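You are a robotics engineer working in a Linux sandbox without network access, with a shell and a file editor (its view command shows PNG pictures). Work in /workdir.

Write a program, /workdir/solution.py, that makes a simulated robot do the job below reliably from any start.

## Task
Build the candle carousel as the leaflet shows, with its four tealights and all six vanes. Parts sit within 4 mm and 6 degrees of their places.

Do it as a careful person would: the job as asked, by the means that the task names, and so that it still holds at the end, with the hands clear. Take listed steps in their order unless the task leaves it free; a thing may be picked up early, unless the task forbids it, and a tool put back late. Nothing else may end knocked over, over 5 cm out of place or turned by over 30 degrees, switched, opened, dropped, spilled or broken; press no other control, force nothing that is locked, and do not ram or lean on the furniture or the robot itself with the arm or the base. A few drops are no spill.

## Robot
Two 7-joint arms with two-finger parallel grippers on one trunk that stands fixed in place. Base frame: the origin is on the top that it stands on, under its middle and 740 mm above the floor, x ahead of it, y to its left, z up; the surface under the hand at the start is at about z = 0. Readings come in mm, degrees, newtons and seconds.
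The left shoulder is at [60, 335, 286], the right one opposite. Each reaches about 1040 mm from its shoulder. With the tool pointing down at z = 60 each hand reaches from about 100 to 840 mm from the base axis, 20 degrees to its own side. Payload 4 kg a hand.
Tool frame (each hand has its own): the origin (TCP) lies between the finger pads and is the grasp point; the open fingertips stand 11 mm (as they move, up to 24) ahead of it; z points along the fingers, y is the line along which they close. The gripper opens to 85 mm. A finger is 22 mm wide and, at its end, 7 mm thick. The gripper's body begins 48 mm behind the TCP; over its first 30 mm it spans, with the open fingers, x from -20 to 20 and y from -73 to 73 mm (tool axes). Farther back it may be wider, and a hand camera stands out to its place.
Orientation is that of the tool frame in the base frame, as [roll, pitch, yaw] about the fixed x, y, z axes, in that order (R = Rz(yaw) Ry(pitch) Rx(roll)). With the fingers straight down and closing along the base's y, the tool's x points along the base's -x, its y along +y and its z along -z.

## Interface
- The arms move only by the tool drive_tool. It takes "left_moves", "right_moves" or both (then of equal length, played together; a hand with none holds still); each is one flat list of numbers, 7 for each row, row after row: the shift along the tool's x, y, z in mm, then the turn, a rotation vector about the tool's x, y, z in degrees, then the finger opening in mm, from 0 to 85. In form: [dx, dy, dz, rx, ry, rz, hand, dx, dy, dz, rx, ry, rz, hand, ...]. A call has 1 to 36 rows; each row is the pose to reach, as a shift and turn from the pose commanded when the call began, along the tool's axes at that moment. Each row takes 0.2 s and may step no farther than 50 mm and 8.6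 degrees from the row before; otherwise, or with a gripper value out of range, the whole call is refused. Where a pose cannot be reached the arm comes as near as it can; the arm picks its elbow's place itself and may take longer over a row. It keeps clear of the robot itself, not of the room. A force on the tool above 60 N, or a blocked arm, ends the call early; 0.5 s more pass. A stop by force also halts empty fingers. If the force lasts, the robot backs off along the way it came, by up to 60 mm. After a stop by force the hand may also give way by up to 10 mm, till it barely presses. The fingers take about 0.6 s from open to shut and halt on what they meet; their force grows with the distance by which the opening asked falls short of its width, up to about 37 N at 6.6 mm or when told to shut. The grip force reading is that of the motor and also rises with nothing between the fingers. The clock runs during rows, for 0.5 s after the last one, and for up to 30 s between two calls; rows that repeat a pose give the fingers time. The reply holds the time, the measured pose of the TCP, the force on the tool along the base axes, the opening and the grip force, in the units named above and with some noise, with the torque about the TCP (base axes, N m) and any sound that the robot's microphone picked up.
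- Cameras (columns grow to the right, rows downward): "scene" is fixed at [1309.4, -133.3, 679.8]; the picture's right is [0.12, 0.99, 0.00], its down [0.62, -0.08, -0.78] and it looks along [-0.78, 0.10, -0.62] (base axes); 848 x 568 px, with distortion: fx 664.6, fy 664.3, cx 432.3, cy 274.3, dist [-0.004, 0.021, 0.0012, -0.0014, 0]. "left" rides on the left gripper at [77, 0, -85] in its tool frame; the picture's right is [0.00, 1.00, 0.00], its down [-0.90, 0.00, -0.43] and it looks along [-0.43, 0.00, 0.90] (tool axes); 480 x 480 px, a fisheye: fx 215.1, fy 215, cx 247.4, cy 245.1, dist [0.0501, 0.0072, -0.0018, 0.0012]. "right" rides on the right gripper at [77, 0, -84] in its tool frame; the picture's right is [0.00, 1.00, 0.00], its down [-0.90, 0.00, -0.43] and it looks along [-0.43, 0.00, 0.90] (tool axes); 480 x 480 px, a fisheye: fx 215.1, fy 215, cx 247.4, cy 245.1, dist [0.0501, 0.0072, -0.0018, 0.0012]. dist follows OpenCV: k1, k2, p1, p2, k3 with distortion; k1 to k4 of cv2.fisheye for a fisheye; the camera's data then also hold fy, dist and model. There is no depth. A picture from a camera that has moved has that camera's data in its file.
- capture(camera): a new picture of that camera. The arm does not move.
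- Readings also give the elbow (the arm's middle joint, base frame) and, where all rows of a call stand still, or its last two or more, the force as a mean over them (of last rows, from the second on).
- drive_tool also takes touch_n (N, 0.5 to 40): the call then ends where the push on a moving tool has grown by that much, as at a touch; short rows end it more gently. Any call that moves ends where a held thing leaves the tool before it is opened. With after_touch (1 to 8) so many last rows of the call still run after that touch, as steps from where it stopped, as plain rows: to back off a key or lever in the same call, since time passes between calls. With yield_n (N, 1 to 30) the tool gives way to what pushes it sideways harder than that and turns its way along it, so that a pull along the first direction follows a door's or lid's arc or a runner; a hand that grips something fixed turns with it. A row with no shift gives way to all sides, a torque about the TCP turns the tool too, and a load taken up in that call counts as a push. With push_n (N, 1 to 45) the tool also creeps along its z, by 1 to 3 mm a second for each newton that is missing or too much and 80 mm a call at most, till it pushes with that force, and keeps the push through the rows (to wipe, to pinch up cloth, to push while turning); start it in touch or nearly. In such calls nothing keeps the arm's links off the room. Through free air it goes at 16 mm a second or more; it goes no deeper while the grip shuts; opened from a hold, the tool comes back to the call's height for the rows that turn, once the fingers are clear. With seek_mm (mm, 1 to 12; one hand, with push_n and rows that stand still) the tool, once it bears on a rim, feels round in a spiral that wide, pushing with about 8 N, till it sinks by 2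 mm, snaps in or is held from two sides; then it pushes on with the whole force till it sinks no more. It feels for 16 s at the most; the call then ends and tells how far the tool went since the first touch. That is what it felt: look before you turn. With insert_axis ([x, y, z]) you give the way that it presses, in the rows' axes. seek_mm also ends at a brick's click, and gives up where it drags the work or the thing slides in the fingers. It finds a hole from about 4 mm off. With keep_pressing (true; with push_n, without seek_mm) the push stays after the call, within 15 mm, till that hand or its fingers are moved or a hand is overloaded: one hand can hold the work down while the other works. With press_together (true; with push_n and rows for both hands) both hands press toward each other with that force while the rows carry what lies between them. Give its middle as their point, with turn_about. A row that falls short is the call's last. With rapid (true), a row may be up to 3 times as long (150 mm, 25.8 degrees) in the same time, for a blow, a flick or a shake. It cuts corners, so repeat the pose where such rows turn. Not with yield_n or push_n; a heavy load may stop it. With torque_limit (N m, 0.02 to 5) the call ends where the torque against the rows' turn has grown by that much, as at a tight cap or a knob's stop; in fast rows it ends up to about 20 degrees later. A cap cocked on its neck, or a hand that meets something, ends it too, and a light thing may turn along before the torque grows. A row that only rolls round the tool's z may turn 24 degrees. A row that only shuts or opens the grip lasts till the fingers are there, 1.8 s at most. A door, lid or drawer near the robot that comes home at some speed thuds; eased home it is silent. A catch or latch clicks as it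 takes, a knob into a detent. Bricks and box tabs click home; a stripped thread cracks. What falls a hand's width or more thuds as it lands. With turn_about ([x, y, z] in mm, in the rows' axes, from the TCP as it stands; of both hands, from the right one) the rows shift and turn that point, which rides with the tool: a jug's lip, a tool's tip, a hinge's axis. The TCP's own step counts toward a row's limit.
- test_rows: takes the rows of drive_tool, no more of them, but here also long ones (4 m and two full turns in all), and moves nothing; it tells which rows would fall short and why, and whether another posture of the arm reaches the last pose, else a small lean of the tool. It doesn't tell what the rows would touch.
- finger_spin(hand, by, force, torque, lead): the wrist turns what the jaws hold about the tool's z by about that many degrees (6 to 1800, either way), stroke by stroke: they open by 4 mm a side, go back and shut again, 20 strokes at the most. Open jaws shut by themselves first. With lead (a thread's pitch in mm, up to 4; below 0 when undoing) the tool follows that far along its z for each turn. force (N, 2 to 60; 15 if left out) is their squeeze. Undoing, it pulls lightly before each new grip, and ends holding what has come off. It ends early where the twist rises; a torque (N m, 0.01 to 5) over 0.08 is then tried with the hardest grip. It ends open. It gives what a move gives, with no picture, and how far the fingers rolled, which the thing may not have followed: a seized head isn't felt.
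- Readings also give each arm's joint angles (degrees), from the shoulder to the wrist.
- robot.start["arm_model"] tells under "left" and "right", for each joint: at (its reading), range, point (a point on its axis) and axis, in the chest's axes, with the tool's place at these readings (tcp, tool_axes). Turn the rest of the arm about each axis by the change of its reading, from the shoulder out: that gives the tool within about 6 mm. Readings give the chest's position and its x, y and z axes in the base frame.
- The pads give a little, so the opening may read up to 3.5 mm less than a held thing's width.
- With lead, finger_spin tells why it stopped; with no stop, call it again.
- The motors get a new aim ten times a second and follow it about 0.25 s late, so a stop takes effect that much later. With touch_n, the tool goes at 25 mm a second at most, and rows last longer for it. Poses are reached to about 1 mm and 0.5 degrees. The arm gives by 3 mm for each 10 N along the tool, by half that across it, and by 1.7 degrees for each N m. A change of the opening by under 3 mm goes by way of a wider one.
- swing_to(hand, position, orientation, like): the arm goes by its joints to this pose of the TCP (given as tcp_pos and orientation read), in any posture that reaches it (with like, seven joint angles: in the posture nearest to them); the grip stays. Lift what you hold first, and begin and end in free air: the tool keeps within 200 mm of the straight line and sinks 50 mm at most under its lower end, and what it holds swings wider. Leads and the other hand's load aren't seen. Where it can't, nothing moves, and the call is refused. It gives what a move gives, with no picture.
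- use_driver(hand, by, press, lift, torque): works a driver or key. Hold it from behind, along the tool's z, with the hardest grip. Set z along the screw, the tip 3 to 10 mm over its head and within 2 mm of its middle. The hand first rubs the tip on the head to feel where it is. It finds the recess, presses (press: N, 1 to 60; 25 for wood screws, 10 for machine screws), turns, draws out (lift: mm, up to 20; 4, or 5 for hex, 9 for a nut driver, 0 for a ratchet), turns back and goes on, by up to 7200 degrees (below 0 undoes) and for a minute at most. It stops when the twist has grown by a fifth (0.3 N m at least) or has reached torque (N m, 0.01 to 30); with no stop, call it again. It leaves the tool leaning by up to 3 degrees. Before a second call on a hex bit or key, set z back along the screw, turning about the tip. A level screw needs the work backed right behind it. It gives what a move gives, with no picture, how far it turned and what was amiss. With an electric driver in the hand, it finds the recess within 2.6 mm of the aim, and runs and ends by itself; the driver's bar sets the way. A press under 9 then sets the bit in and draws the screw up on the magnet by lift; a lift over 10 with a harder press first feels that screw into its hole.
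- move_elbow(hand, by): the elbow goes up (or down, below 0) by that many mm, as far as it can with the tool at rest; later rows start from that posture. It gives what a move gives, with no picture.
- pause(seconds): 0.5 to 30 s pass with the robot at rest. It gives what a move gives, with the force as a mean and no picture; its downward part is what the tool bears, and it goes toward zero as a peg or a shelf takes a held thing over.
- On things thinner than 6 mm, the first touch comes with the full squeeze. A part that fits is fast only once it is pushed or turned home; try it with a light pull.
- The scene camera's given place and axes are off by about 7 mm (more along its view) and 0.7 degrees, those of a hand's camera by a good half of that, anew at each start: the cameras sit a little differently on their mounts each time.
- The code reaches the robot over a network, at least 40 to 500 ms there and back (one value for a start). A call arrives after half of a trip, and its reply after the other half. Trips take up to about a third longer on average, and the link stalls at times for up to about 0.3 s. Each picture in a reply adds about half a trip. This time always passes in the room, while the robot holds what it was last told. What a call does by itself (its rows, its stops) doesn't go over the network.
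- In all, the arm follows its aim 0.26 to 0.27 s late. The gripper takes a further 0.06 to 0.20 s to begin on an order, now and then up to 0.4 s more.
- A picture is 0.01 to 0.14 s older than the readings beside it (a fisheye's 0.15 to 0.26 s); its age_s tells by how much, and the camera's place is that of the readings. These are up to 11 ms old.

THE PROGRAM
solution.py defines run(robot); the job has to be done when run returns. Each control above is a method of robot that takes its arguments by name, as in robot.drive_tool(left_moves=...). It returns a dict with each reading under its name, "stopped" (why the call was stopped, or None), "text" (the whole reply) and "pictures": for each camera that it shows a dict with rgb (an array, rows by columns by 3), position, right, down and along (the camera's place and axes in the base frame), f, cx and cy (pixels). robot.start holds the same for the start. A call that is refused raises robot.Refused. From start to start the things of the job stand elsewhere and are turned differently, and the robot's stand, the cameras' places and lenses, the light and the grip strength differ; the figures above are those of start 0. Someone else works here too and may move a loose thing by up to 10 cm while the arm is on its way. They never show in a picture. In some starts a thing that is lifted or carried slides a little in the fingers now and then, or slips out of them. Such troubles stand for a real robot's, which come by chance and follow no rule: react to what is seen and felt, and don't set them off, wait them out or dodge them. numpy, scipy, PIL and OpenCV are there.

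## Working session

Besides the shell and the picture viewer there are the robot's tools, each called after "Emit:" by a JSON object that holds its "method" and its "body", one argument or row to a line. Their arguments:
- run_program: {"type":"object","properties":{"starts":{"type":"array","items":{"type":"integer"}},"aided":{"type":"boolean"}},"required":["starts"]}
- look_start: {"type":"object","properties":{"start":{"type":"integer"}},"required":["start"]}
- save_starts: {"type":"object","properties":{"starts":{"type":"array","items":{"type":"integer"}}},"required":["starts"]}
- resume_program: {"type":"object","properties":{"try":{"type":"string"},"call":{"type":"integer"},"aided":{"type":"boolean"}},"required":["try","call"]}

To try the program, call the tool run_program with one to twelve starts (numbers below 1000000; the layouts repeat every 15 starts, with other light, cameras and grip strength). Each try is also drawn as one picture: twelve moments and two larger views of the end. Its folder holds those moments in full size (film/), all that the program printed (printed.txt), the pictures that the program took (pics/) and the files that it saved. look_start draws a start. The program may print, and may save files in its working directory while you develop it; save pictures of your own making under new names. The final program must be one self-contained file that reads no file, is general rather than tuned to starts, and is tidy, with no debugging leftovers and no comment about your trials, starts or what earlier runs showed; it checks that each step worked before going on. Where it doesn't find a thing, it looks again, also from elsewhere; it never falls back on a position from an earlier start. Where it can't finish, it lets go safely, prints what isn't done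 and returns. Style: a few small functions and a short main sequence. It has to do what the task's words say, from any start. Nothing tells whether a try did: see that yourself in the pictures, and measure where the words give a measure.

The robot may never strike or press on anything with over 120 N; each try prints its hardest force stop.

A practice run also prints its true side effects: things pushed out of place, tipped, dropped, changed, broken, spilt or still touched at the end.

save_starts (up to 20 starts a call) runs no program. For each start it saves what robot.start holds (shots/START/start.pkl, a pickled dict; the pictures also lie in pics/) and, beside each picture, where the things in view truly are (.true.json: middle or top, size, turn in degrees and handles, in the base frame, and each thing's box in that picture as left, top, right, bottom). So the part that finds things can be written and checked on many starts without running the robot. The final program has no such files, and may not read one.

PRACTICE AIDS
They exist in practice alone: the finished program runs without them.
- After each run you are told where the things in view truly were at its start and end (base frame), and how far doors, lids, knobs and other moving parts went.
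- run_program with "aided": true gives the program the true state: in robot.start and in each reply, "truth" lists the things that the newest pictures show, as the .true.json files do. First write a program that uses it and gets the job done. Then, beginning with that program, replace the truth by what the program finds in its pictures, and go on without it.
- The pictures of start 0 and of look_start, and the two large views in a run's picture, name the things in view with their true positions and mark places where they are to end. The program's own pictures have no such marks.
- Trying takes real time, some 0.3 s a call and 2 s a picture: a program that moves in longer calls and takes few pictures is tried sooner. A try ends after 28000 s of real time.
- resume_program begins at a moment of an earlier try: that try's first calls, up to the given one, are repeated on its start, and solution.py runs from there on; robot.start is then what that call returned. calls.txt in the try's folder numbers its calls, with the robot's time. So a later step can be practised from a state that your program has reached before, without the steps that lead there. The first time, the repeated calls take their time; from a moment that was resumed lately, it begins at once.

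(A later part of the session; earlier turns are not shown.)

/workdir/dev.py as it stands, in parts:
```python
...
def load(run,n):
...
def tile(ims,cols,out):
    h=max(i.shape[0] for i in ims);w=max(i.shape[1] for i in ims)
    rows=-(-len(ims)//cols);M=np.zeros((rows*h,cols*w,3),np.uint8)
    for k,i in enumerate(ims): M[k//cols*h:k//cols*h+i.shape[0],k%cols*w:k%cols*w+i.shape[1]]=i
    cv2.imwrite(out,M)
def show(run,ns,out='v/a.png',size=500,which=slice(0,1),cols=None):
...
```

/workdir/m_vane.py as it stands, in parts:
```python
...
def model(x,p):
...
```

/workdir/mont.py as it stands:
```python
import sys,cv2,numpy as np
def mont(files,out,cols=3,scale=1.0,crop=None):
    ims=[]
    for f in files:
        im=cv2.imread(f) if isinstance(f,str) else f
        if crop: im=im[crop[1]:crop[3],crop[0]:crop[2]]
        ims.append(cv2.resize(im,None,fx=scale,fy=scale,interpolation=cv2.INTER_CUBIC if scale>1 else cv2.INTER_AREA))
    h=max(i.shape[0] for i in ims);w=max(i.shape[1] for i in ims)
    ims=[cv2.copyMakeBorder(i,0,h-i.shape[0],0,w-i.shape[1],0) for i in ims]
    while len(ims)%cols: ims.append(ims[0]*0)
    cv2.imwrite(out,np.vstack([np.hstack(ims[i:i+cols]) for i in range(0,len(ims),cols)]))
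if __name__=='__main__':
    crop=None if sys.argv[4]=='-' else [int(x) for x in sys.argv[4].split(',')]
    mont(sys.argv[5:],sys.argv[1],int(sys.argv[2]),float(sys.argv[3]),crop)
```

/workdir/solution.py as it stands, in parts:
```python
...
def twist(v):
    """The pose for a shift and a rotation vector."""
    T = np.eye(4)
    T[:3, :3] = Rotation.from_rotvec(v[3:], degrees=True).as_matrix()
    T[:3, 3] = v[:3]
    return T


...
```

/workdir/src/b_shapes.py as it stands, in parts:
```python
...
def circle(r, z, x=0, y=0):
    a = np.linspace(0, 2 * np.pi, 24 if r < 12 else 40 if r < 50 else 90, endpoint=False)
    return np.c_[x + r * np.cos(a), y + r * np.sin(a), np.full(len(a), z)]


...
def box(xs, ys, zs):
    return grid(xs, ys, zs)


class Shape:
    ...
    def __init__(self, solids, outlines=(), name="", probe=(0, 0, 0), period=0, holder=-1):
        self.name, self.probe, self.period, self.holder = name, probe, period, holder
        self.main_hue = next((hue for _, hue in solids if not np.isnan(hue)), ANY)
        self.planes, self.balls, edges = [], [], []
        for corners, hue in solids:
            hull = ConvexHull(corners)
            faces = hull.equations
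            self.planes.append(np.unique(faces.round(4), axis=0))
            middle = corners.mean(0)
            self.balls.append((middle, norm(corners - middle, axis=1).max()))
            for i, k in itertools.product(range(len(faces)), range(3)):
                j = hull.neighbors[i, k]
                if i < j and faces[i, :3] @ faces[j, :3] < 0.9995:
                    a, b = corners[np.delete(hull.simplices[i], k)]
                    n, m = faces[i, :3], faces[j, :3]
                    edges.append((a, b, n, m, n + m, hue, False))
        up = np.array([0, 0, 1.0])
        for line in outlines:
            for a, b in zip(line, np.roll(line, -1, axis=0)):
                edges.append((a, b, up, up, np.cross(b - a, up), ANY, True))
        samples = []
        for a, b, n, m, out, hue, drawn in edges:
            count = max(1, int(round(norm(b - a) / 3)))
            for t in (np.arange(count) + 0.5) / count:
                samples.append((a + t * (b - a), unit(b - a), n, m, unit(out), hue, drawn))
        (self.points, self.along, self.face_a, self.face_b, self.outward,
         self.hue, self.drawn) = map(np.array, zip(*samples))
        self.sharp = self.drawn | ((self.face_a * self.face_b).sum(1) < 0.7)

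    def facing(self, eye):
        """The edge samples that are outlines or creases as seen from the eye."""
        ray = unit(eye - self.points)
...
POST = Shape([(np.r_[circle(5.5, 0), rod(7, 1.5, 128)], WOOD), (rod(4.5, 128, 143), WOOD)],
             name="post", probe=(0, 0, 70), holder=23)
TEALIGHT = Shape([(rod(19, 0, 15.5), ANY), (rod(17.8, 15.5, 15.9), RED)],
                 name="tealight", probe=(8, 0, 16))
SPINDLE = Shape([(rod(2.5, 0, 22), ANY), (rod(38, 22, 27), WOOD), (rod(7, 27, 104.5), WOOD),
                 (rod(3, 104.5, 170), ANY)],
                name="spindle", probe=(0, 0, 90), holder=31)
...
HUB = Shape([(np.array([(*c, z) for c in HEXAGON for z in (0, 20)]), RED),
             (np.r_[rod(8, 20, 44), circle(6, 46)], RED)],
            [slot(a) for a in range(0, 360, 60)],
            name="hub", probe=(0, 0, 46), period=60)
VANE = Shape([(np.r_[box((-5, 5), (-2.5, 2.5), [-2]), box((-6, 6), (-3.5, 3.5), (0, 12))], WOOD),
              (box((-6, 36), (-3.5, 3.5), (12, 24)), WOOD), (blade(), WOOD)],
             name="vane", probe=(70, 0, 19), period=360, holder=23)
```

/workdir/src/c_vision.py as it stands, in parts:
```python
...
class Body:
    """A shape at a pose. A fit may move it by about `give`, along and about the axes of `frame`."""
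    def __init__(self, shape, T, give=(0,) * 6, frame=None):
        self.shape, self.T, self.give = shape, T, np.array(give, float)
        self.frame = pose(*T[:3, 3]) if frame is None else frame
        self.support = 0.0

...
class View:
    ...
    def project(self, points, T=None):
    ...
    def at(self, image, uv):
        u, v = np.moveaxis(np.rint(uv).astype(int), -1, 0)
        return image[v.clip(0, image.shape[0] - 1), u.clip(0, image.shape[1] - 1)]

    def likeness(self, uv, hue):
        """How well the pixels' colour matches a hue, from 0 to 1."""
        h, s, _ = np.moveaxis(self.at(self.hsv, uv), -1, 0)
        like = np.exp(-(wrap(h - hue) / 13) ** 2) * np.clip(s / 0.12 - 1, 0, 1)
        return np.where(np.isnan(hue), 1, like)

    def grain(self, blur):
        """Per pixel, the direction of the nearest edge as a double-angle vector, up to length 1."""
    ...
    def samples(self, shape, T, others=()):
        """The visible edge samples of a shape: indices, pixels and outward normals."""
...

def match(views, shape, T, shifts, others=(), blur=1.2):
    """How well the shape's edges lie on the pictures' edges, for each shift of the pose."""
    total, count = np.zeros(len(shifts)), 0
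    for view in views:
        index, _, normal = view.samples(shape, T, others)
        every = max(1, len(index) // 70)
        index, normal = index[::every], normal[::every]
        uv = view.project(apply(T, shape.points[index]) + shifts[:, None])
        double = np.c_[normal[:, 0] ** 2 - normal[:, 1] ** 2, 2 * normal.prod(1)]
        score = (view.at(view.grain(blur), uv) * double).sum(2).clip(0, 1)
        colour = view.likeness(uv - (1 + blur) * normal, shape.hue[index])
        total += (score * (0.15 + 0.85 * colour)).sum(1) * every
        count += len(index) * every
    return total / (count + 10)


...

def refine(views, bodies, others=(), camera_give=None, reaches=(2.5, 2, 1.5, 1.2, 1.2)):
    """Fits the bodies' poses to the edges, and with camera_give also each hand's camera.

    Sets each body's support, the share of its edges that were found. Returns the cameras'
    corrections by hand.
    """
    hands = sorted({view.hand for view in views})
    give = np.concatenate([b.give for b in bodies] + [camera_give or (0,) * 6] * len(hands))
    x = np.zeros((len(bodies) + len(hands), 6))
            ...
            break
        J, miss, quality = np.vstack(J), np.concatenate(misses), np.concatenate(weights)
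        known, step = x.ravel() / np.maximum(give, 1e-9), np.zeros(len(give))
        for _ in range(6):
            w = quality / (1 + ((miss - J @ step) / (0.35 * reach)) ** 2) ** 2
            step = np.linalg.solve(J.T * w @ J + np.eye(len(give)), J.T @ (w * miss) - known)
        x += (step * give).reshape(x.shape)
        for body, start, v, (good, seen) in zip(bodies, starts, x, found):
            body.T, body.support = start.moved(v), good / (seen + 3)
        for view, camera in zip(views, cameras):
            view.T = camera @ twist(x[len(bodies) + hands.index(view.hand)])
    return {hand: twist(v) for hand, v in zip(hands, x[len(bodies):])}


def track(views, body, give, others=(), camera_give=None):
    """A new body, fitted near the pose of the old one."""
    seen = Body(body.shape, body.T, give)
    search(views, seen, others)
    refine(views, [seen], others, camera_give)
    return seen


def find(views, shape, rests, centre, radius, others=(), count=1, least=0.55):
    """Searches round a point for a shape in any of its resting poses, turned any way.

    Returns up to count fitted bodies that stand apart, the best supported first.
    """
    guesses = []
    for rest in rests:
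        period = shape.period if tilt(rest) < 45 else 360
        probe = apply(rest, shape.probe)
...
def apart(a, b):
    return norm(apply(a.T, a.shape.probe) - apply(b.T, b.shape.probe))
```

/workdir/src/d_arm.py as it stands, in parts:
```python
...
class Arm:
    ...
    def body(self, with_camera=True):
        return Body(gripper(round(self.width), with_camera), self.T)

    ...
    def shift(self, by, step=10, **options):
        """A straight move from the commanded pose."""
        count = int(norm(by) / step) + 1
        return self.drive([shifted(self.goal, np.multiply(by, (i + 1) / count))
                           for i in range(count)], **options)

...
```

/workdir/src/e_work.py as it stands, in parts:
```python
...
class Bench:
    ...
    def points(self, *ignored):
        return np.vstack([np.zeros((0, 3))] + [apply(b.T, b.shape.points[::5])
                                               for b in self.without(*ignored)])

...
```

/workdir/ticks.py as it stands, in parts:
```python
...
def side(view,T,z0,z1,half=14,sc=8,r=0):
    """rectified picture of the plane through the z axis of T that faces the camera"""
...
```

```bash
cd /workdir && for s in 1 2 3 4 5 6; do grep 'scan.*post' runs/011_start$s/printed.txt | cut -c1-250; done; cat > t.py <<'E'
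from dev import *
ims=[]
for s in (1,6):
    d=load('011_start%d'%s,5)
    for v in d['views']:
        im=cv2.resize(v.rgb[...,::-1].astype(np.uint8),None,fx=1.3,fy=1.3)
        for b in d['bodies']:
            i,uv,n=v.samples(b.shape,b.T,d['others'])
            for p in uv: cv2.circle(im,tuple(int(x) for x in p*1.3),1,(0,255,0),-1)
        ims.append(im)
tile(ims,2,'v/a.png')
E
python3 t.py
```

```text
## scan [n5] | post (205.2 283.6 8.7 | -0.0 -0.0 0.1) s0.75 TRUE d[ 0.8 -1.5  0.8] y128 t0 | post (87.3 358.1 9.0 | -0.0 -0.0 0.0) s0.73 TRUE d[  59.7 -122.1    0.5] y128 t0
## scan [n5] | post (173.4 154.2 8.8 | 0.0 0.0 0.0) s0.83 TRUE d[-1.4 -0.2  0.7] y151 t0 | post (45.1 373.4 9.0 | -0.0 0.0 -0.0) s0.79 TRUE d[ 163.9 -154.4    0.5] y151 t0
## scan [n5] | post (136.4 241.1 9.0 | -0.0 -0.0 0.1) s0.75 TRUE d[ 0.7 -1.   0.5] y124 t0 | post (197.5 282.4 8.9 | -0.0 0.1 -0.0) s0.71 TRUE d[ 1.5 -0.5  0.6] y124 t0
## scan [n5] | post (227.0 227.6 8.8 | 0.0 0.0 0.1) s0.80 TRUE d[-0.1 -1.4  0.7] y142 t0 | post (181.4 168.1 8.7 | 0.0 0.0 0.0) s0.78 TRUE d[-0.4 -1.1  0.8] y142 t0
## scan [n5] | post (101.4 224.7 8.4 | 0.0 0.0 0.1) s0.88 TRUE d[-1.4  1.4  1.1] y133 t0 | post (155.6 275.5 8.9 | -0.0 0.0 -0.1) s0.83 TRUE d[-0.7  1.4  0.6] y133 t0
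## scan [n5] | post (84.2 358.4 9.0 | 0.0 -0.0 -0.0) s0.67 TRUE d[103.8 -91.4   0.5] y140 t0 | post (140.0 208.1 8.8 | 0.0 0.0 0.1) s0.63 TRUE d[-1.   1.   0.7] y140 t0
```

View /workdir/v/a.png

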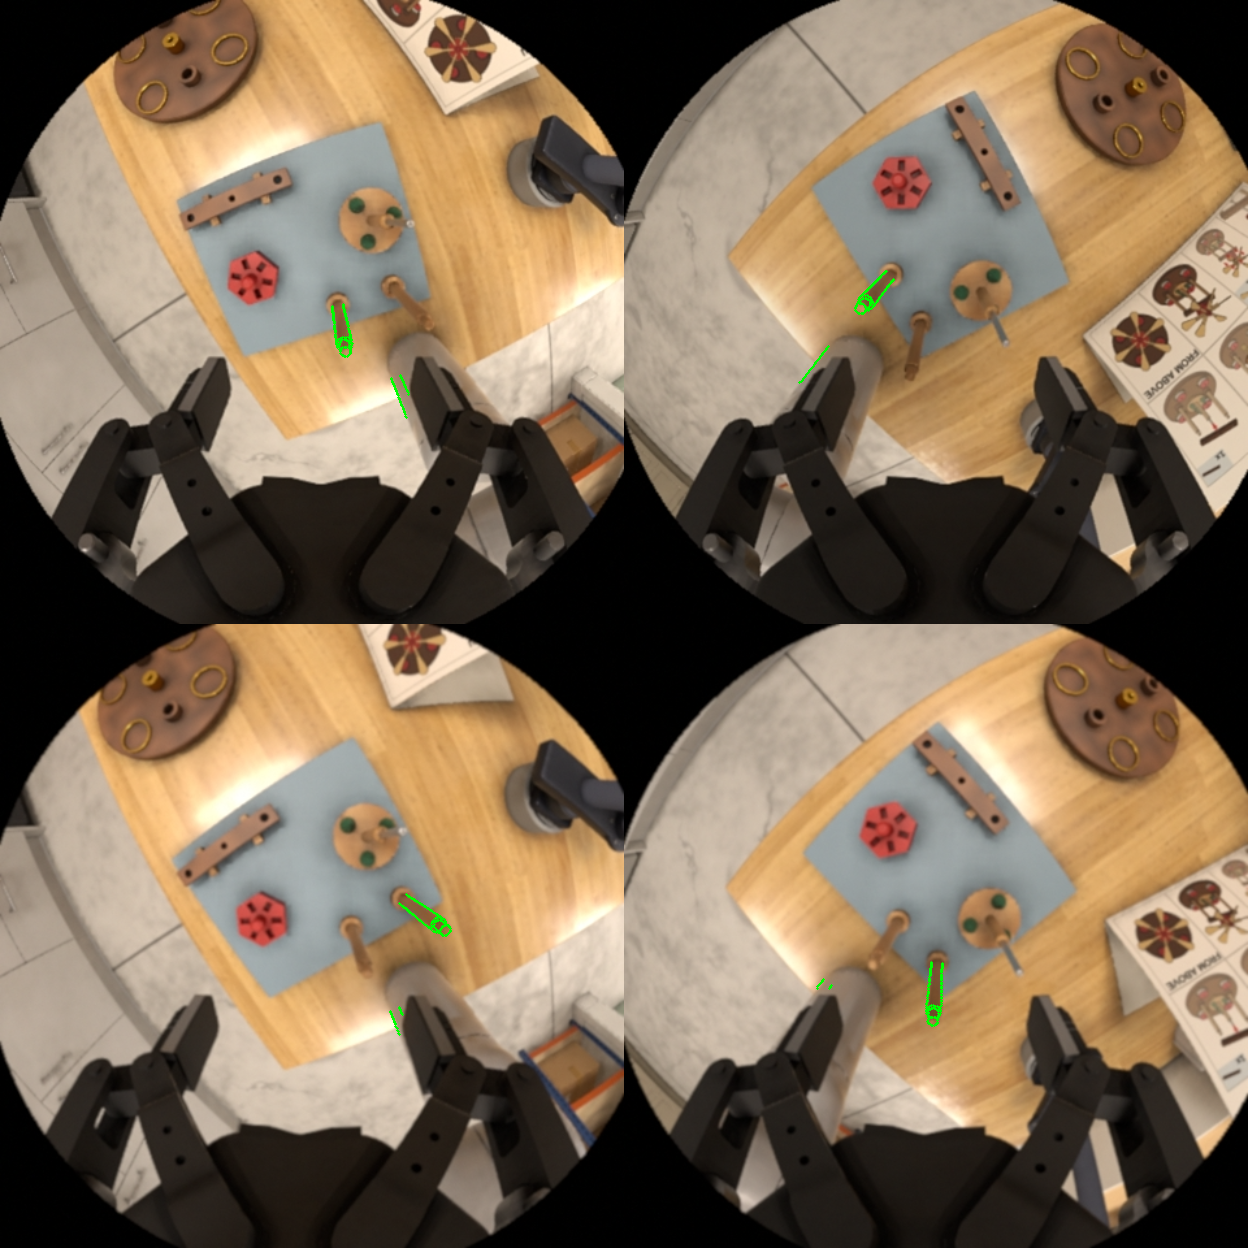

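```bash
cd /workdir && grep -h 'short\|released' runs/011_start6/printed.txt | cut -c1-200; for s in 1 2 3 4 5; do grep -h 'short\|released' runs/011_start$s/printed.txt | head -8 | cut -c1-110 | tr '\n' ' ' | sed 's/## //g; s/released \[n[0-9]*\] | tealight//g; s/TRUE//g' ; echo; done
```

```text
## short 4.5, off [-0.1 -0.1  4.5]
## short 0.7, off [-0.3 -0.3  0.7]
## released [n12] | tealight (457.8 15.5 21.1 | 57.0 -0.0 0.2) s0.73 TRUE d[ 0.2  0.5 -1.1] y-171 t0 was (457.5 15.1 21.3 | 57.0 0.0 0.2)
## short 0.0, off [-0.3  0.5  0. ]
## released [n15] | tealight (529.6 -50.7 20.6 | -72.8 0.1 0.1) s0.84 TRUE d[ 0.4 -0.3 -0.6] y59 t0 was (529.2 -50.7 20.6 | -72.8 0.1 0.2)
## short 1.0, off [ 0.  -0.2  1. ]
## released [n18] | tealight (609.0 33.8 21.6 | 17.1 -0.2 0.1) s0.81 TRUE d[-0.   0.2 -1.5] y149 t0 was (608.8 33.9 21.5 | 17.1 -0.3 0.1)
## short 0.5, off [ 0.2 -0.   0.5]
## released [n21] | tealight (538.1 100.7 21.0 | 16.9 -0.1 0.1) s0.63 TRUE d[2.9 0.3 2.1] y148 t10 was (538.1 100.7 21.1 | 16.9 -0.1 0.1)
## short 12.5, off [ 0.1 -0.3 12.5]
## short 13.7, off [-0.2  0.  13.7]
## short 0.1, off [-0.3 -0.1  0.1]
## pressed short -0.1
## released [n26] | post (577.2 -16.3 20.6 | -82.9 -0.1 0.2) s0.75 TRUE d[-1.   1.2 -0.1] y57 t0 was (577.6 -16.1 20.3 | -82.9 -0.0 0.2)
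short 1.0, off [0.6 0.2 1. ]  (441.8 8.0 20.8 | -47.0 -0.1 0.0) s0.87  d[ 0.2 -0.  -0.7] y95 t0 was (441.7  short 0.2, off [ 0.4 -0.   0.2]  (508.2 -63.2 19.8 | -86.7 -0.1 0.0) s0.87  d[ 0.8 -0.8  0.3] y56 t0 was (508. short 3.5, off [0.5 0.4 3.5] short 0.8, off [0.  0.6 0.8]  (591.7 16.7 19.9 | 43.3 -0.0 -0.1) s0.88  d[0.3 0.3 0.2] y-174 t0 was (592.7  short 0.7, off [ 0.2 -0.2  0.7] 

short 0.2, off [-0.1  0.2  0.2]  (407.9 -33.2 20.4 | -8.2 0.2 0.0) s0.83  d[ 0.   0.2 -0.4] y132 t0 was (407.6 short -0.0, off [-0.   0.5 -0. ]  (500.7 -63.1 21.1 | -68.2 0.0 -0.3) s0.78  d[ 0.2 -0.9 -1.1] y72 t0 was (500. short 2.2, off [-0.1  0.4  2.2] short 0.3, off [-0.2  0.2  0.3]  (536.7 46.7 20.6 | 81.7 -0.1 -0.2) s0.82  d[ 0.3  0.3 -0.6] y-138 t0 was (536 short 0.2, off [-0.9  0.1  0.2] 
short 0.6, off [-0.   0.7  0.6]  (433.0 -53.5 20.2 | -148.1 0.1 0.1) s0.88  d[ 0.1 -0.5 -0.1] y-19 t0 was (433 short 0.3, off [0.5 0.  0.3]  (519.7 -100.2 20.1 | -58.1 0.1 -0.1) s0.91  d[-0.7 -0.8 -0.1] y71 t0 was (519 short 0.9, off [ 0.7 -0.2  0.9]  (574.6 2.2 20.5 | 71.8 -0.0 -0.1) s0.86  d[-0.6 -0.2 -0.4] y-159 t0 was (574. short 3.9, off [-0.   1.2  3.9] short 0.8, off [ 0.6 -0.5  0.8] 
short 0.8, off [ 0.1 -0.7  0.8]  (392.6 -7.3 20.8 | -56.7 -0.1 0.1) s0.90  d[-0.6  0.3 -0.7] y86 t0 was (392.3 short 3.4, off [0.4 0.9 3.4] short 3.8, off [-0.9  0.6  3.8] short 0.7, off [-0.7 -0.5  0.7]  (445.4 -88.8 20.4 | -86.8 0.0 0.0) s0.88  d[-0.4  0.8 -0.4] y56 t0 was (445.0 short 3.9, off [-0.3  0.7  3.9] short 0.2, off [0.9 0.4 0.2] 
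```

```bash
cd /workdir && grep -h 'sight\|short\|calib' runs/011_start6/printed.txt | cut -c1-260; grep -h 'sight\|short\|calib' runs/011_start5/printed.txt | cut -c1-260 | head -16; cat > t.py <<'E'
from dev import *
show('011_start6',[20,21],cols=2,size=460)
E
python3 t.py
```

```text
## calibrate (5.9 -1.5 -1.3 | -0.1 0.0 0.4) [n1] | base (533.8 23.7 0.0 | 137.2 -0.0 -0.0) s0.88 TRUE d[ 0.2  1.4 -0. ] y137 t0
## calibrate (0.4 -3.7 -0.2 | 0.0 0.2 -0.1) [n6] | base (533.6 24.5 0.7 | 137.1 -0.0 0.0) s0.95 TRUE d[ 0.4  0.5 -0.7] y137 t0
## sight [n10] | tealight (455.7 14.5 37.9 | 57.0 -0.0 0.3) s0.82 TRUE d[ 1.2  0.5 -1.8] y-171 t0 | base (533.5 24.7 0.7 | 136.9 0.0 0.0) s0.64 TRUE d[ 0.5  0.2 -0.7] y137 t0 was (457.0 15.1 35.8 | 57.0 -0.0 0.3)
## short 4.5, off [-0.1 -0.1  4.5]
## sight [n11] | tealight (458.1 15.6 34.8 | 57.0 0.0 0.2) s0.87 TRUE d[ 0.9  0.4 -0.8] y-171 t0 | base (533.2 24.7 0.6 | 137.0 0.0 0.0) s0.64 TRUE d[ 0.8  0.3 -0.6] y137 t0 was (457.8 15.7 35.6 | 57.0 -0.0 0.3)
## short 0.7, off [-0.3 -0.3  0.7]
## sight [n14] | tealight (530.3 -51.5 35.6 | -72.8 0.1 0.2) s0.83 TRUE d[ 0.7  0.5 -0.6] y59 t0 | base (533.3 24.7 0.6 | 137.1 0.0 0.0) s0.72 TRUE d[ 0.7  0.3 -0.6] y137 t0 was (529.6 -51.4 35.1 | -72.8 0.0 0.2)
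## short 0.0, off [-0.3  0.5  0. ]
## sight [n17] | tealight (609.3 34.4 37.1 | 17.2 -0.2 0.1) s0.91 TRUE d[-0.3  0.7 -1. ] y149 t0 | base (533.4 24.7 0.6 | 137.1 0.0 0.0) s0.67 TRUE d[ 0.6  0.3 -0.6] y137 t0 was (608.7 34.2 35.4 | 17.2 -0.2 0.1)
## short 1.0, off [ 0.  -0.2  1. ]
## sight [n20] | tealight (532.7 100.6 31.0 | 16.9 -0.1 0.1) s0.64 TRUE d[4.3 0.4 4.1] y149 t0 | base (533.9 24.9 0.6 | 137.0 0.0 0.0) s0.72 TRUE d[ 0.1  0.1 -0.6] y137 t0 was (536.4 100.8 34.7 | 16.9 -0.1 0.1)
## short 0.5, off [ 0.2 -0.   0.5]
## sight [n23] | post (576.9 -13.6 45.8 | -83.0 0.0 -0.7) s0.73 TRUE d[0.3 0.5 0.7] y57 t1 | base (533.9 24.0 0.5 | 137.2 0.0 0.0) s0.85 TRUE d[ 0.1  1.  -0.5] y137 t0 was (575.0 -14.2 46.0 | -83.0 0.2 -0.2)
## short 12.5, off [ 0.1 -0.3 12.5]
## sight [n24] | post (575.5 -15.9 47.2 | -83.0 -0.0 0.2) s0.72 TRUE d[-0.2  0.9 -0.7] y57 t0 | base (533.8 23.8 0.4 | 137.1 0.0 0.0) s0.85 TRUE d[ 0.2  1.2 -0.4] y137 t0 was (575.9 -15.5 46.5 | -83.0 -0.0 -0.0)
## short 13.7, off [-0.2  0.  13.7]
## sight [n25] | post (575.5 -15.3 46.8 | -83.0 0.3 -0.4) s0.71 TRUE d[-0.   0.6 -0.3] y57 t1 | base (533.9 23.8 0.3 | 137.1 0.0 0.0) s0.84 TRUE d[ 0.1  1.2 -0.3] y137 t0 was (575.6 -15.5 46.6 | -83.0 0.3 -0.2)
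## short 0.1, off [-0.3 -0.1  0.1]
## pressed short -0.1
## calibrate (0.0 -3.4 4.4 | 0.1 0.1 -0.0) [n1] | base (467.9 -16.3 0.3 | 123.1 0.1 -0.1) s0.96 TRUE d[ 0.2  1.3 -0.3] y123 t0
## calibrate (0.5 0.2 -10.7 | -0.2 -0.2 -0.3) [n6] | base (467.7 -15.6 0.5 | 123.2 0.1 -0.1) s0.94 TRUE d[ 0.3  0.6 -0.5] y123 t0
## sight [n10] | tealight (394.3 -6.3 36.5 | -56.7 -0.2 0.1) s0.87 TRUE d[-0.3  0.3 -0.5] y86 t0 | base (467.7 -15.4 0.4 | 123.2 0.1 -0.1) s0.82 TRUE d[ 0.3  0.4 -0.4] y123 t0 was (393.7 -5.9 35.3 | -56.7 -0.2 0.1)
## short 0.8, off [ 0.1 -0.7  0.8]
## sight [n13] | tealight (445.5 -89.0 31.1 | -86.8 0.0 0.1) s0.92 TRUE d[ 0.5  0.  -0.1] y56 t1 | base (467.5 -15.3 0.4 | 123.2 0.1 -0.1) s0.82 TRUE d[ 0.5  0.3 -0.4] y123 t0 was (445.6 -88.7 35.5 | -86.8 0.0 0.1)
## short 3.4, off [0.4 0.9 3.4]
## sight [n14] | tealight (445.4 -88.2 35.4 | -86.8 0.0 0.1) s0.89 TRUE d[ 0.6  0.2 -0.4] y56 t1 | base (467.7 -15.5 0.4 | 123.2 0.1 -0.1) s0.83 TRUE d[ 0.4  0.5 -0.4] y123 t0 was (445.1 -88.0 35.2 | -86.8 0.0 0.1)
## short 3.8, off [-0.9  0.6  3.8]
## sight [n15] | tealight (445.5 -87.6 34.8 | -86.8 0.0 0.1) s0.89 TRUE d[ 0.5  0.6 -0.7] y56 t1 | base (467.6 -15.7 0.4 | 123.2 0.1 -0.1) s0.82 TRUE d[ 0.4  0.6 -0.4] y123 t0 was (445.7 -87.5 35.1 | -86.8 0.0 0.1)
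## short 0.7, off [-0.7 -0.5  0.7]
## sight [n18] | tealight (542.6 -25.4 36.9 | -6.5 -0.0 0.3) s0.90 TRUE d[ 0.4  0.4 -0.8] y136 t0 | base (467.6 -15.3 0.5 | 123.3 0.1 -0.1) s0.79 TRUE d[ 0.5  0.3 -0.5] y123 t0 was (542.2 -25.2 35.6 | -6.5 -0.0 0.2)
## short 3.9, off [-0.3  0.7  3.9]
## sight [n19] | tealight (542.3 -24.6 36.5 | -6.5 -0.1 0.3) s0.89 TRUE d[-0.3  0.6 -0.5] y136 t0 | base (467.7 -15.5 0.4 | 123.3 0.1 -0.1) s0.79 TRUE d[ 0.3  0.5 -0.4] y123 t0 was (542.5 -24.5 37.2 | -6.5 -0.1 0.3)
## short 0.2, off [0.9 0.4 0.2]
## sight [n22] | tealight (489.1 56.6 36.2 | 33.2 -0.1 0.2) s0.84 TRUE d[-0.1  0.4 -1.2] y175 t3 | base (467.7 -15.7 0.4 | 123.3 0.1 -0.1) s0.82 TRUE d[ 0.4  0.7 -0.4] y123 t0 was (489.8 57.1 35.2 | 33.2 -0.1 0.2)
## short 3.9, off [-0.1  1.1  3.9]
```

View /workdir/v/a.png

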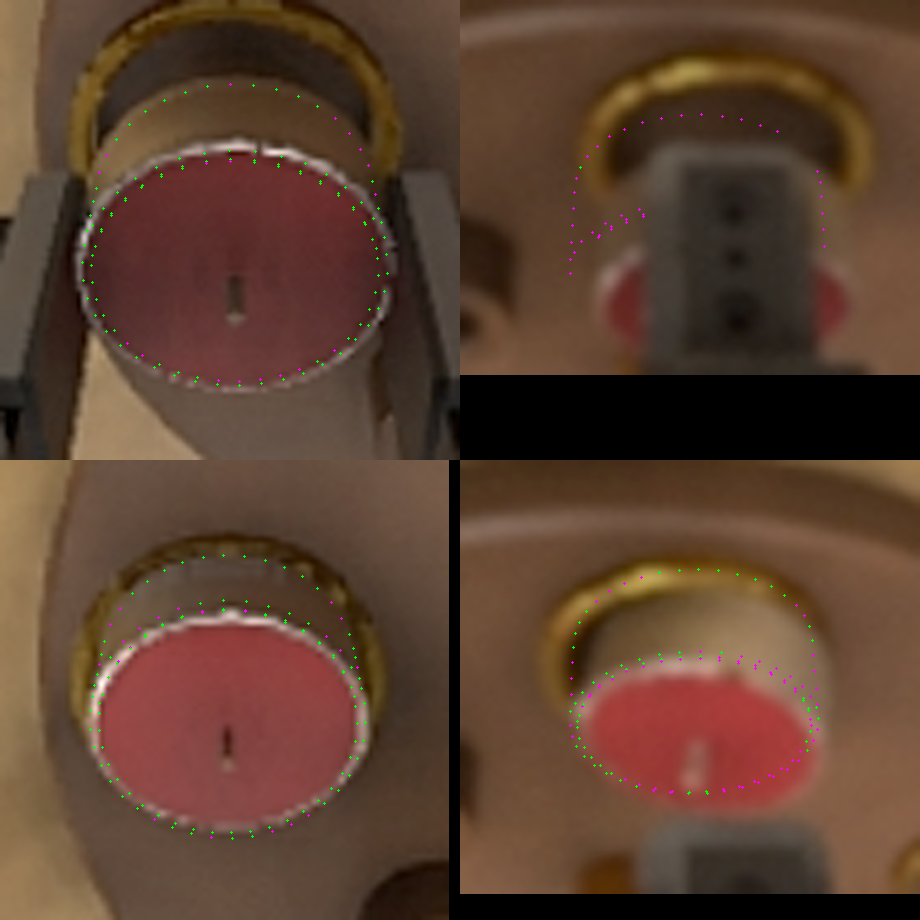

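```bash
cd /workdir && cp -r src src_old2 && cat > src/a_geom.py <<'E'
"""Builds the candle carousel: tealights and posts, spindle, bridge, hub, vanes.

Every part has a small solid model. Its edges are fitted to the pictures of the hand
cameras where it lies, while it is held and after it is let go, so that each grasp and each
insertion is aimed by what was just seen and is checked afterwards. One hand works while the
other watches from the side. Units are mm, degrees and newtons.
"""
import collections
import functools
import itertools

import cv2
import numpy as np
from scipy.spatial import ConvexHull, cKDTree
from scipy.spatial.transform import Rotation

inv, norm = np.linalg.inv, np.linalg.norm
random = np.random.default_rng(0)


# ------------------------------------------------------------------ geometry
# A pose is a 4 x 4 matrix. These helpers also take and give stacks of poses.

def rigid(shift, turn):
    T = np.zeros((*shift.shape[:-1], 4, 4))
    T[..., :3, :3], T[..., :3, 3], T[..., 3, 3] = turn.as_matrix(), shift, 1
    return T


def pose(x=0, y=0, z=0, yaw=0, pitch=0, roll=0):
    v = np.stack(np.broadcast_arrays(x, y, z, yaw, pitch, roll), -1).astype(float)
    return rigid(v[..., :3], Rotation.from_euler("ZYX", v[..., 3:], degrees=True))


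def twist(v):
    """The pose for a shift and a rotation vector."""
    v = np.array(v, float)
    return rigid(v[..., :3], Rotation.from_rotvec(v[..., 3:], degrees=True))


def untwist(T):
    return np.r_[T[:3, 3], Rotation.from_matrix(T[:3, :3]).as_rotvec(degrees=True)]


def apply(T, points):
    moved = np.atleast_2d(points) @ T[..., :3, :3].swapaxes(-1, -2) + T[..., None, :3, 3]
    return moved[..., 0, :] if np.ndim(points) == 1 else moved


def shifted(T, by):
    return pose(*np.transpose(by)) @ T


def unit(v):
    return v / (norm(v, axis=-1, keepdims=True) + 1e-12)


def bearing(v):
    return np.degrees(np.arctan2(v[..., 1], v[..., 0]))


def toward(angle):
    return np.array([np.cos(np.radians(angle)), np.sin(np.radians(angle)), 0])


def wrap(angle, period=360):
    return (angle + period / 2) % period - period / 2


def tilt(T):
    return np.degrees(np.arccos(np.clip(T[..., 2, 2], -1, 1)))


def over(value, limit):
    return np.maximum(0, value - limit)


def grid(*axes):
    return np.array(list(itertools.product(*axes)), float)


def span(half, step):
    n = int(round(half / step))
    return np.arange(-n, n + 1) * float(step)


E
python3 - <<'E'
import re
s=open('/workdir/src/b_shapes.py').read()
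s=s.replace('''        self.sharp = self.drawn | ((self.face_a * self.face_b).sum(1) < 0.7)
''','''        self.sharp = self.drawn | ((self.face_a * self.face_b).sum(1) < 0.7)
        self.corners = box(*zip(self.points.min(0), self.points.max(0)))
        self.middle = self.corners.mean(0)
''')
open('/workdir/src/b_shapes.py','w').write(s)
s=open('/workdir/src/c_vision.py').read()
a=s.index('def match('); b=s.index('def refine('); c=s.index('def track(')
s=s[:a]+'''def match(views, shape, T, poses, others=(), blur=1.2):
    """How well the shape's edges lie on the pictures' edges, for each of some poses near T."""
    total, count = np.zeros(len(poses)), 0
    for view in views:
        index, _, normal = view.samples(shape, T, others)
        every = max(1, len(index) // 50)
        index, normal = index[::every], normal[::every]
        uv = view.project(apply(poses, shape.points[index]))
        double = np.c_[normal[:, 0] ** 2 - normal[:, 1] ** 2, 2 * normal.prod(1)]
        score = (view.at(view.grain(blur), uv) * double).sum(2).clip(0, 1)
        colour = view.likeness(uv - (1 + blur) * normal, shape.hue[index])
        total += (score * (0.15 + 0.85 * colour)).sum(1) * every
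        count += len(index) * every
    return total / (count + 10)


def best_apart(scores, marks, count, gap):
    """The indices of the best scores whose marks, a few points each, lie apart."""
    scores, chosen = scores.copy(), []
    while len(chosen) < count and scores.max() > -1:
        chosen.append(scores.argmax())
        scores[norm(marks - marks[chosen[-1]], axis=-1).max(1) < gap] = -1
    return chosen


def guesses(views, body, others, wide):
    """A few poses that suit the pictures, drawn from within `wide` times the body's give."""
    moves = wide * body.give * random.uniform(-1, 1, (int(1000 * wide), 6))
    lever = norm(apply(inv(body.frame) @ body.T, body.shape.corners), axis=1).max()
    nudge = np.minimum(body.give / 2, np.repeat([1, 60 / lever], 3))
    for blur, count, scatter in ((1.8, 16, 1.2), (1.2, 8, 0.5), (1.2, 4, 0)):
        poses = body.moved(moves)
        scores = match(views, body.shape, body.T, poses, others, blur)
        best = best_apart(scores, apply(poses, body.shape.corners), count, 2.5)
        moves = np.repeat(moves[best], 80, axis=0)
        moves += scatter * nudge * random.normal(size=moves.shape)
    return poses[best]


'''+s[b:c]+'''def track(views, body, others=(), camera_give=None):
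    """Fits the body anew, searching ever wider round its pose while it is poorly supported."""
    def fitted(T):
        trial = Body(body.shape, T, body.give, body.frame)
        refine(views, [trial], others)
        return trial

    def merit(trial):
        way = apply(trial.T, body.shape.corners) - apply(body.T, body.shape.corners)
        return trial.support - 0.02 * np.sqrt(norm(way, axis=1).mean())

    best = fitted(body.T)
    for wide, enough in ((2, 0.88), (6, 0.65)):
        if best.support < enough:
            best = max([best, *map(fitted, guesses(views, body, others, wide))], key=merit)
    body.T, body.support, body.shown = best.T, best.support, best.shown
    return body


'''+s[s.index('def find('):]
s=s.replace("self.support = 0.0","self.support = self.shown = 0.0")
s=s.replace('''            body.T, body.support = start.moved(v), good / (seen + 3)
''','''            body.T, body.support, body.shown = start.moved(v), good / (seen + 3), seen
''')
open('/workdir/src/c_vision.py','w').write(s)
E
cat > t_sight.py <<'E'
from dev import *
import sys,time
def true(d,b):
    c=apply(b.T,b.shape.middle)
    same=[t for t in d['truth'] if t['name'].endswith(b.shape.name)]
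    t=min(same,key=lambda t:norm(np.array(t['centre'])-c))
    return np.array(t['centre'])-c
for f in sorted(glob.glob('runs/011_*/n*.pkl')):
    run,n=f.split('/')[1],int(f[-7:-4])
    t=pickle.load(open(f,'rb'))['text']
    if t!='sight': continue
    d=load(run,n); p=d['bodies'][0]
    old=true(d,p)
    b=Body(p.shape,d['before'],p.give,p.frame)
    if p.shape is TEALIGHT: b.give[4]=2
    t0=time.time()
    track(d['views'],b,d['others']+d['bodies'][1:])
    new=true(d,b)
    if norm(new-old)>0.7 or norm(new)>2 or b.support<.7: print(run[-1],n,p.shape.name,old.round(1),new.round(1),'s%.2f'%b.support,'%.1fs'%(time.time()-t0),'pitch %.1f'%untwist(inv(p.frame)@b.T@inv(d['before'])@p.frame)[4])
E
python3 t_sight.py; python3 - <<'E'
import pickle,numpy as np
for s in range(0,15,2):
    d=pickle.load(open('/workdir/shots/%d/start.pkl'%s,'rb'));o=''
    for h in('left','right'):
        sh=np.array(d['arm_model'][h]['point'][1])+d['chest position'];w=np.array(d[h+'_tcp_pos'])+[0,0,310];e=np.array(d[h+'_elbow'])-sh
        l=w-sh;l/=np.linalg.norm(l);a=np.cross((0,0,1),l);a/=np.linalg.norm(a);u=np.cross(l,a)
        o+=' %s %.0f'%(h,np.degrees(np.arctan2(e@a,e@u)))
    print(o)
E
```

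```text
3 29 spindle [ 0.1 -0.8  0.8] [ 0.3 -1.4  1.5] s0.75 0.4s pitch 0.3
3 36 hub [ 0.2 -0.8 -1.8] [ 0.2 -0.9 -2. ] s0.87 0.4s pitch -0.8
3 39 vane [1.3 0.1 0.4] [ 1.4 -1.1  1.3] s0.82 0.3s pitch 4.6
3 42 vane [0.6 0.2 1.5] [ 0.5 -0.   0.7] s0.81 0.3s pitch -1.0
3 48 vane [ 1.  -0.3  0.3] [1.5 0.1 1.2] s0.77 0.4s pitch 0.7
3 51 vane [1.2 3.9 1.9] [ 0.6 -0.3  1.2] s0.69 0.4s pitch 0.1
3 52 vane [ 3.4 11.   3.6] [ 3.1 11.7  2.9] s0.63 0.7s pitch 1.8
3 53 vane [ 4.2 13.9  1. ] [ 3.4 11.3  4.2] s0.60 0.6s pitch -0.2
3 54 vane [ 4.2 11.5  0.5] [ 5.  13.7  0.5] s0.59 0.6s pitch 1.2
3 55 vane [ 5.4 11.7 -1.1] [ 8.1 16.6  1.4] s0.59 0.6s pitch -2.1
3 56 vane [ 5.5 12.3  3.7] [ 8.7 21.1  3.1] s0.61 0.7s pitch -1.0
4 23 post [ 0.3 -0.1 -0. ] [0.5 0.1 0.7] s0.88 0.4s pitch -0.3
4 27 post [-0.2 -0.1  2. ] [-0.2 -0.1  0.8] s0.87 0.4s pitch 0.0
4 31 spindle [-0.9 -0.8  1.7] [-0.9 -0.8  1.7] s0.81 0.4s pitch 0.3
5 22 tealight [-0.1  0.4 -1.2] [-0.1  0.6 -0.4] s0.91 0.0s pitch -3.0
6 10 tealight [ 1.2  0.5 -1.8] [ 0.6  0.4 -1.5] s0.88 0.0s pitch -1.5
6 20 tealight [4.3 0.4 4.1] [ 0.1  0.2 -1. ] s0.92 0.0s pitch -1.0
6 25 post [-0.   0.6 -0.3] [-0.1  0.7  0.6] s0.77 0.4s pitch -0.0
 left 16 right -25
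 left 13 right -46
 left 10 right -23
 left 17 right -47
 left 17 right -46
 left 40 right -24
 left 11 right -20
 left 22 right 11
```

```bash
cd /workdir && cat > t.py <<'E'
from dev import *
def rests(shape,com):
    hull=ConvexHull(shape.points); E=hull.equations; seen=set()
    for e in E:
        n,o=e[:3],e[3]; foot=com-n*(n@com+o)
        if (E[:,:3]@foot+E[:,3]).max()<0.15:
            up=-n; pitch=np.degrees(np.arcsin(-up[0])); roll=np.degrees(np.arctan2(up[1],up[2]))
            t=np.degrees(np.arccos(up[2]))
            key=(round(t/4),) if shape.period<100 else (round(pitch/5),round(roll/5))
            if key not in seen: seen.add(key); print(shape.name,'pitch %.0f roll %.0f tilt %.0f com height %.1f'%(pitch,roll,t,-(n@com+o)))
rests(VANE,np.array([39,0,16.3]));rests(HUB,np.array([0,0,11.7]));rests(SPINDLE,np.array([0,0,42]));rests(POST,np.array([0,0,67]))
import scipy;print(scipy.__version__,np.__version__)
E
python3 t.py
```

```text
vane pitch -0 roll 136 tilt 136 com height 8.0
vane pitch 3 roll 146 tilt 145 com height 8.1
vane pitch 11 roll -25 tilt 27 com height 10.7
vane pitch 10 roll -28 tilt 30 com height 10.6
vane pitch 9 roll -34 tilt 35 com height 10.6
vane pitch 6 roll -44 tilt 45 com height 10.9
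vane pitch 5 roll 156 tilt 155 com height 8.0
vane pitch 5 roll 151 tilt 150 com height 8.0
vane pitch 5 roll 159 tilt 159 com height 8.1
vane pitch 0 roll 172 tilt 172 com height 8.1
vane pitch 3 roll 164 tilt 164 com height 8.1
vane pitch -7 roll 97 tilt 97 com height 9.7
vane pitch -0 roll -62 tilt 62 com height 10.8
vane pitch -0 roll -63 tilt 63 com height 10.8
vane pitch -8 roll -90 tilt 90 com height 9.7
vane pitch -8 roll 90 tilt 90 com height 9.7
vane pitch -90 roll 0 tilt 90 com height 45.0
hub pitch 22 roll -137 tilt 133 com height 27.7
hub pitch 36 roll -155 tilt 137 com height 29.2
hub pitch 30 roll 90 tilt 90 com height 30.0
hub pitch 0 roll -0 tilt 0 com height 11.7
hub pitch 90 roll 103 tilt 90 com height 30.0
hub pitch -0 roll -180 tilt 180 com height 34.3
spindle pitch 71 roll 136 tilt 104 com height 33.2
spindle pitch 7 roll -31 tilt 32 com height 37.0
spindle pitch 0 roll 180 tilt 180 com height 128.0
spindle pitch 0 roll 0 tilt 0 com height 42.0
post pitch 37 roll 90 tilt 90 com height 6.9
post pitch 0 roll 180 tilt 180 com height 76.0
post pitch 0 roll 0 tilt 0 com height 67.0
1.16.1 2.3.5
```

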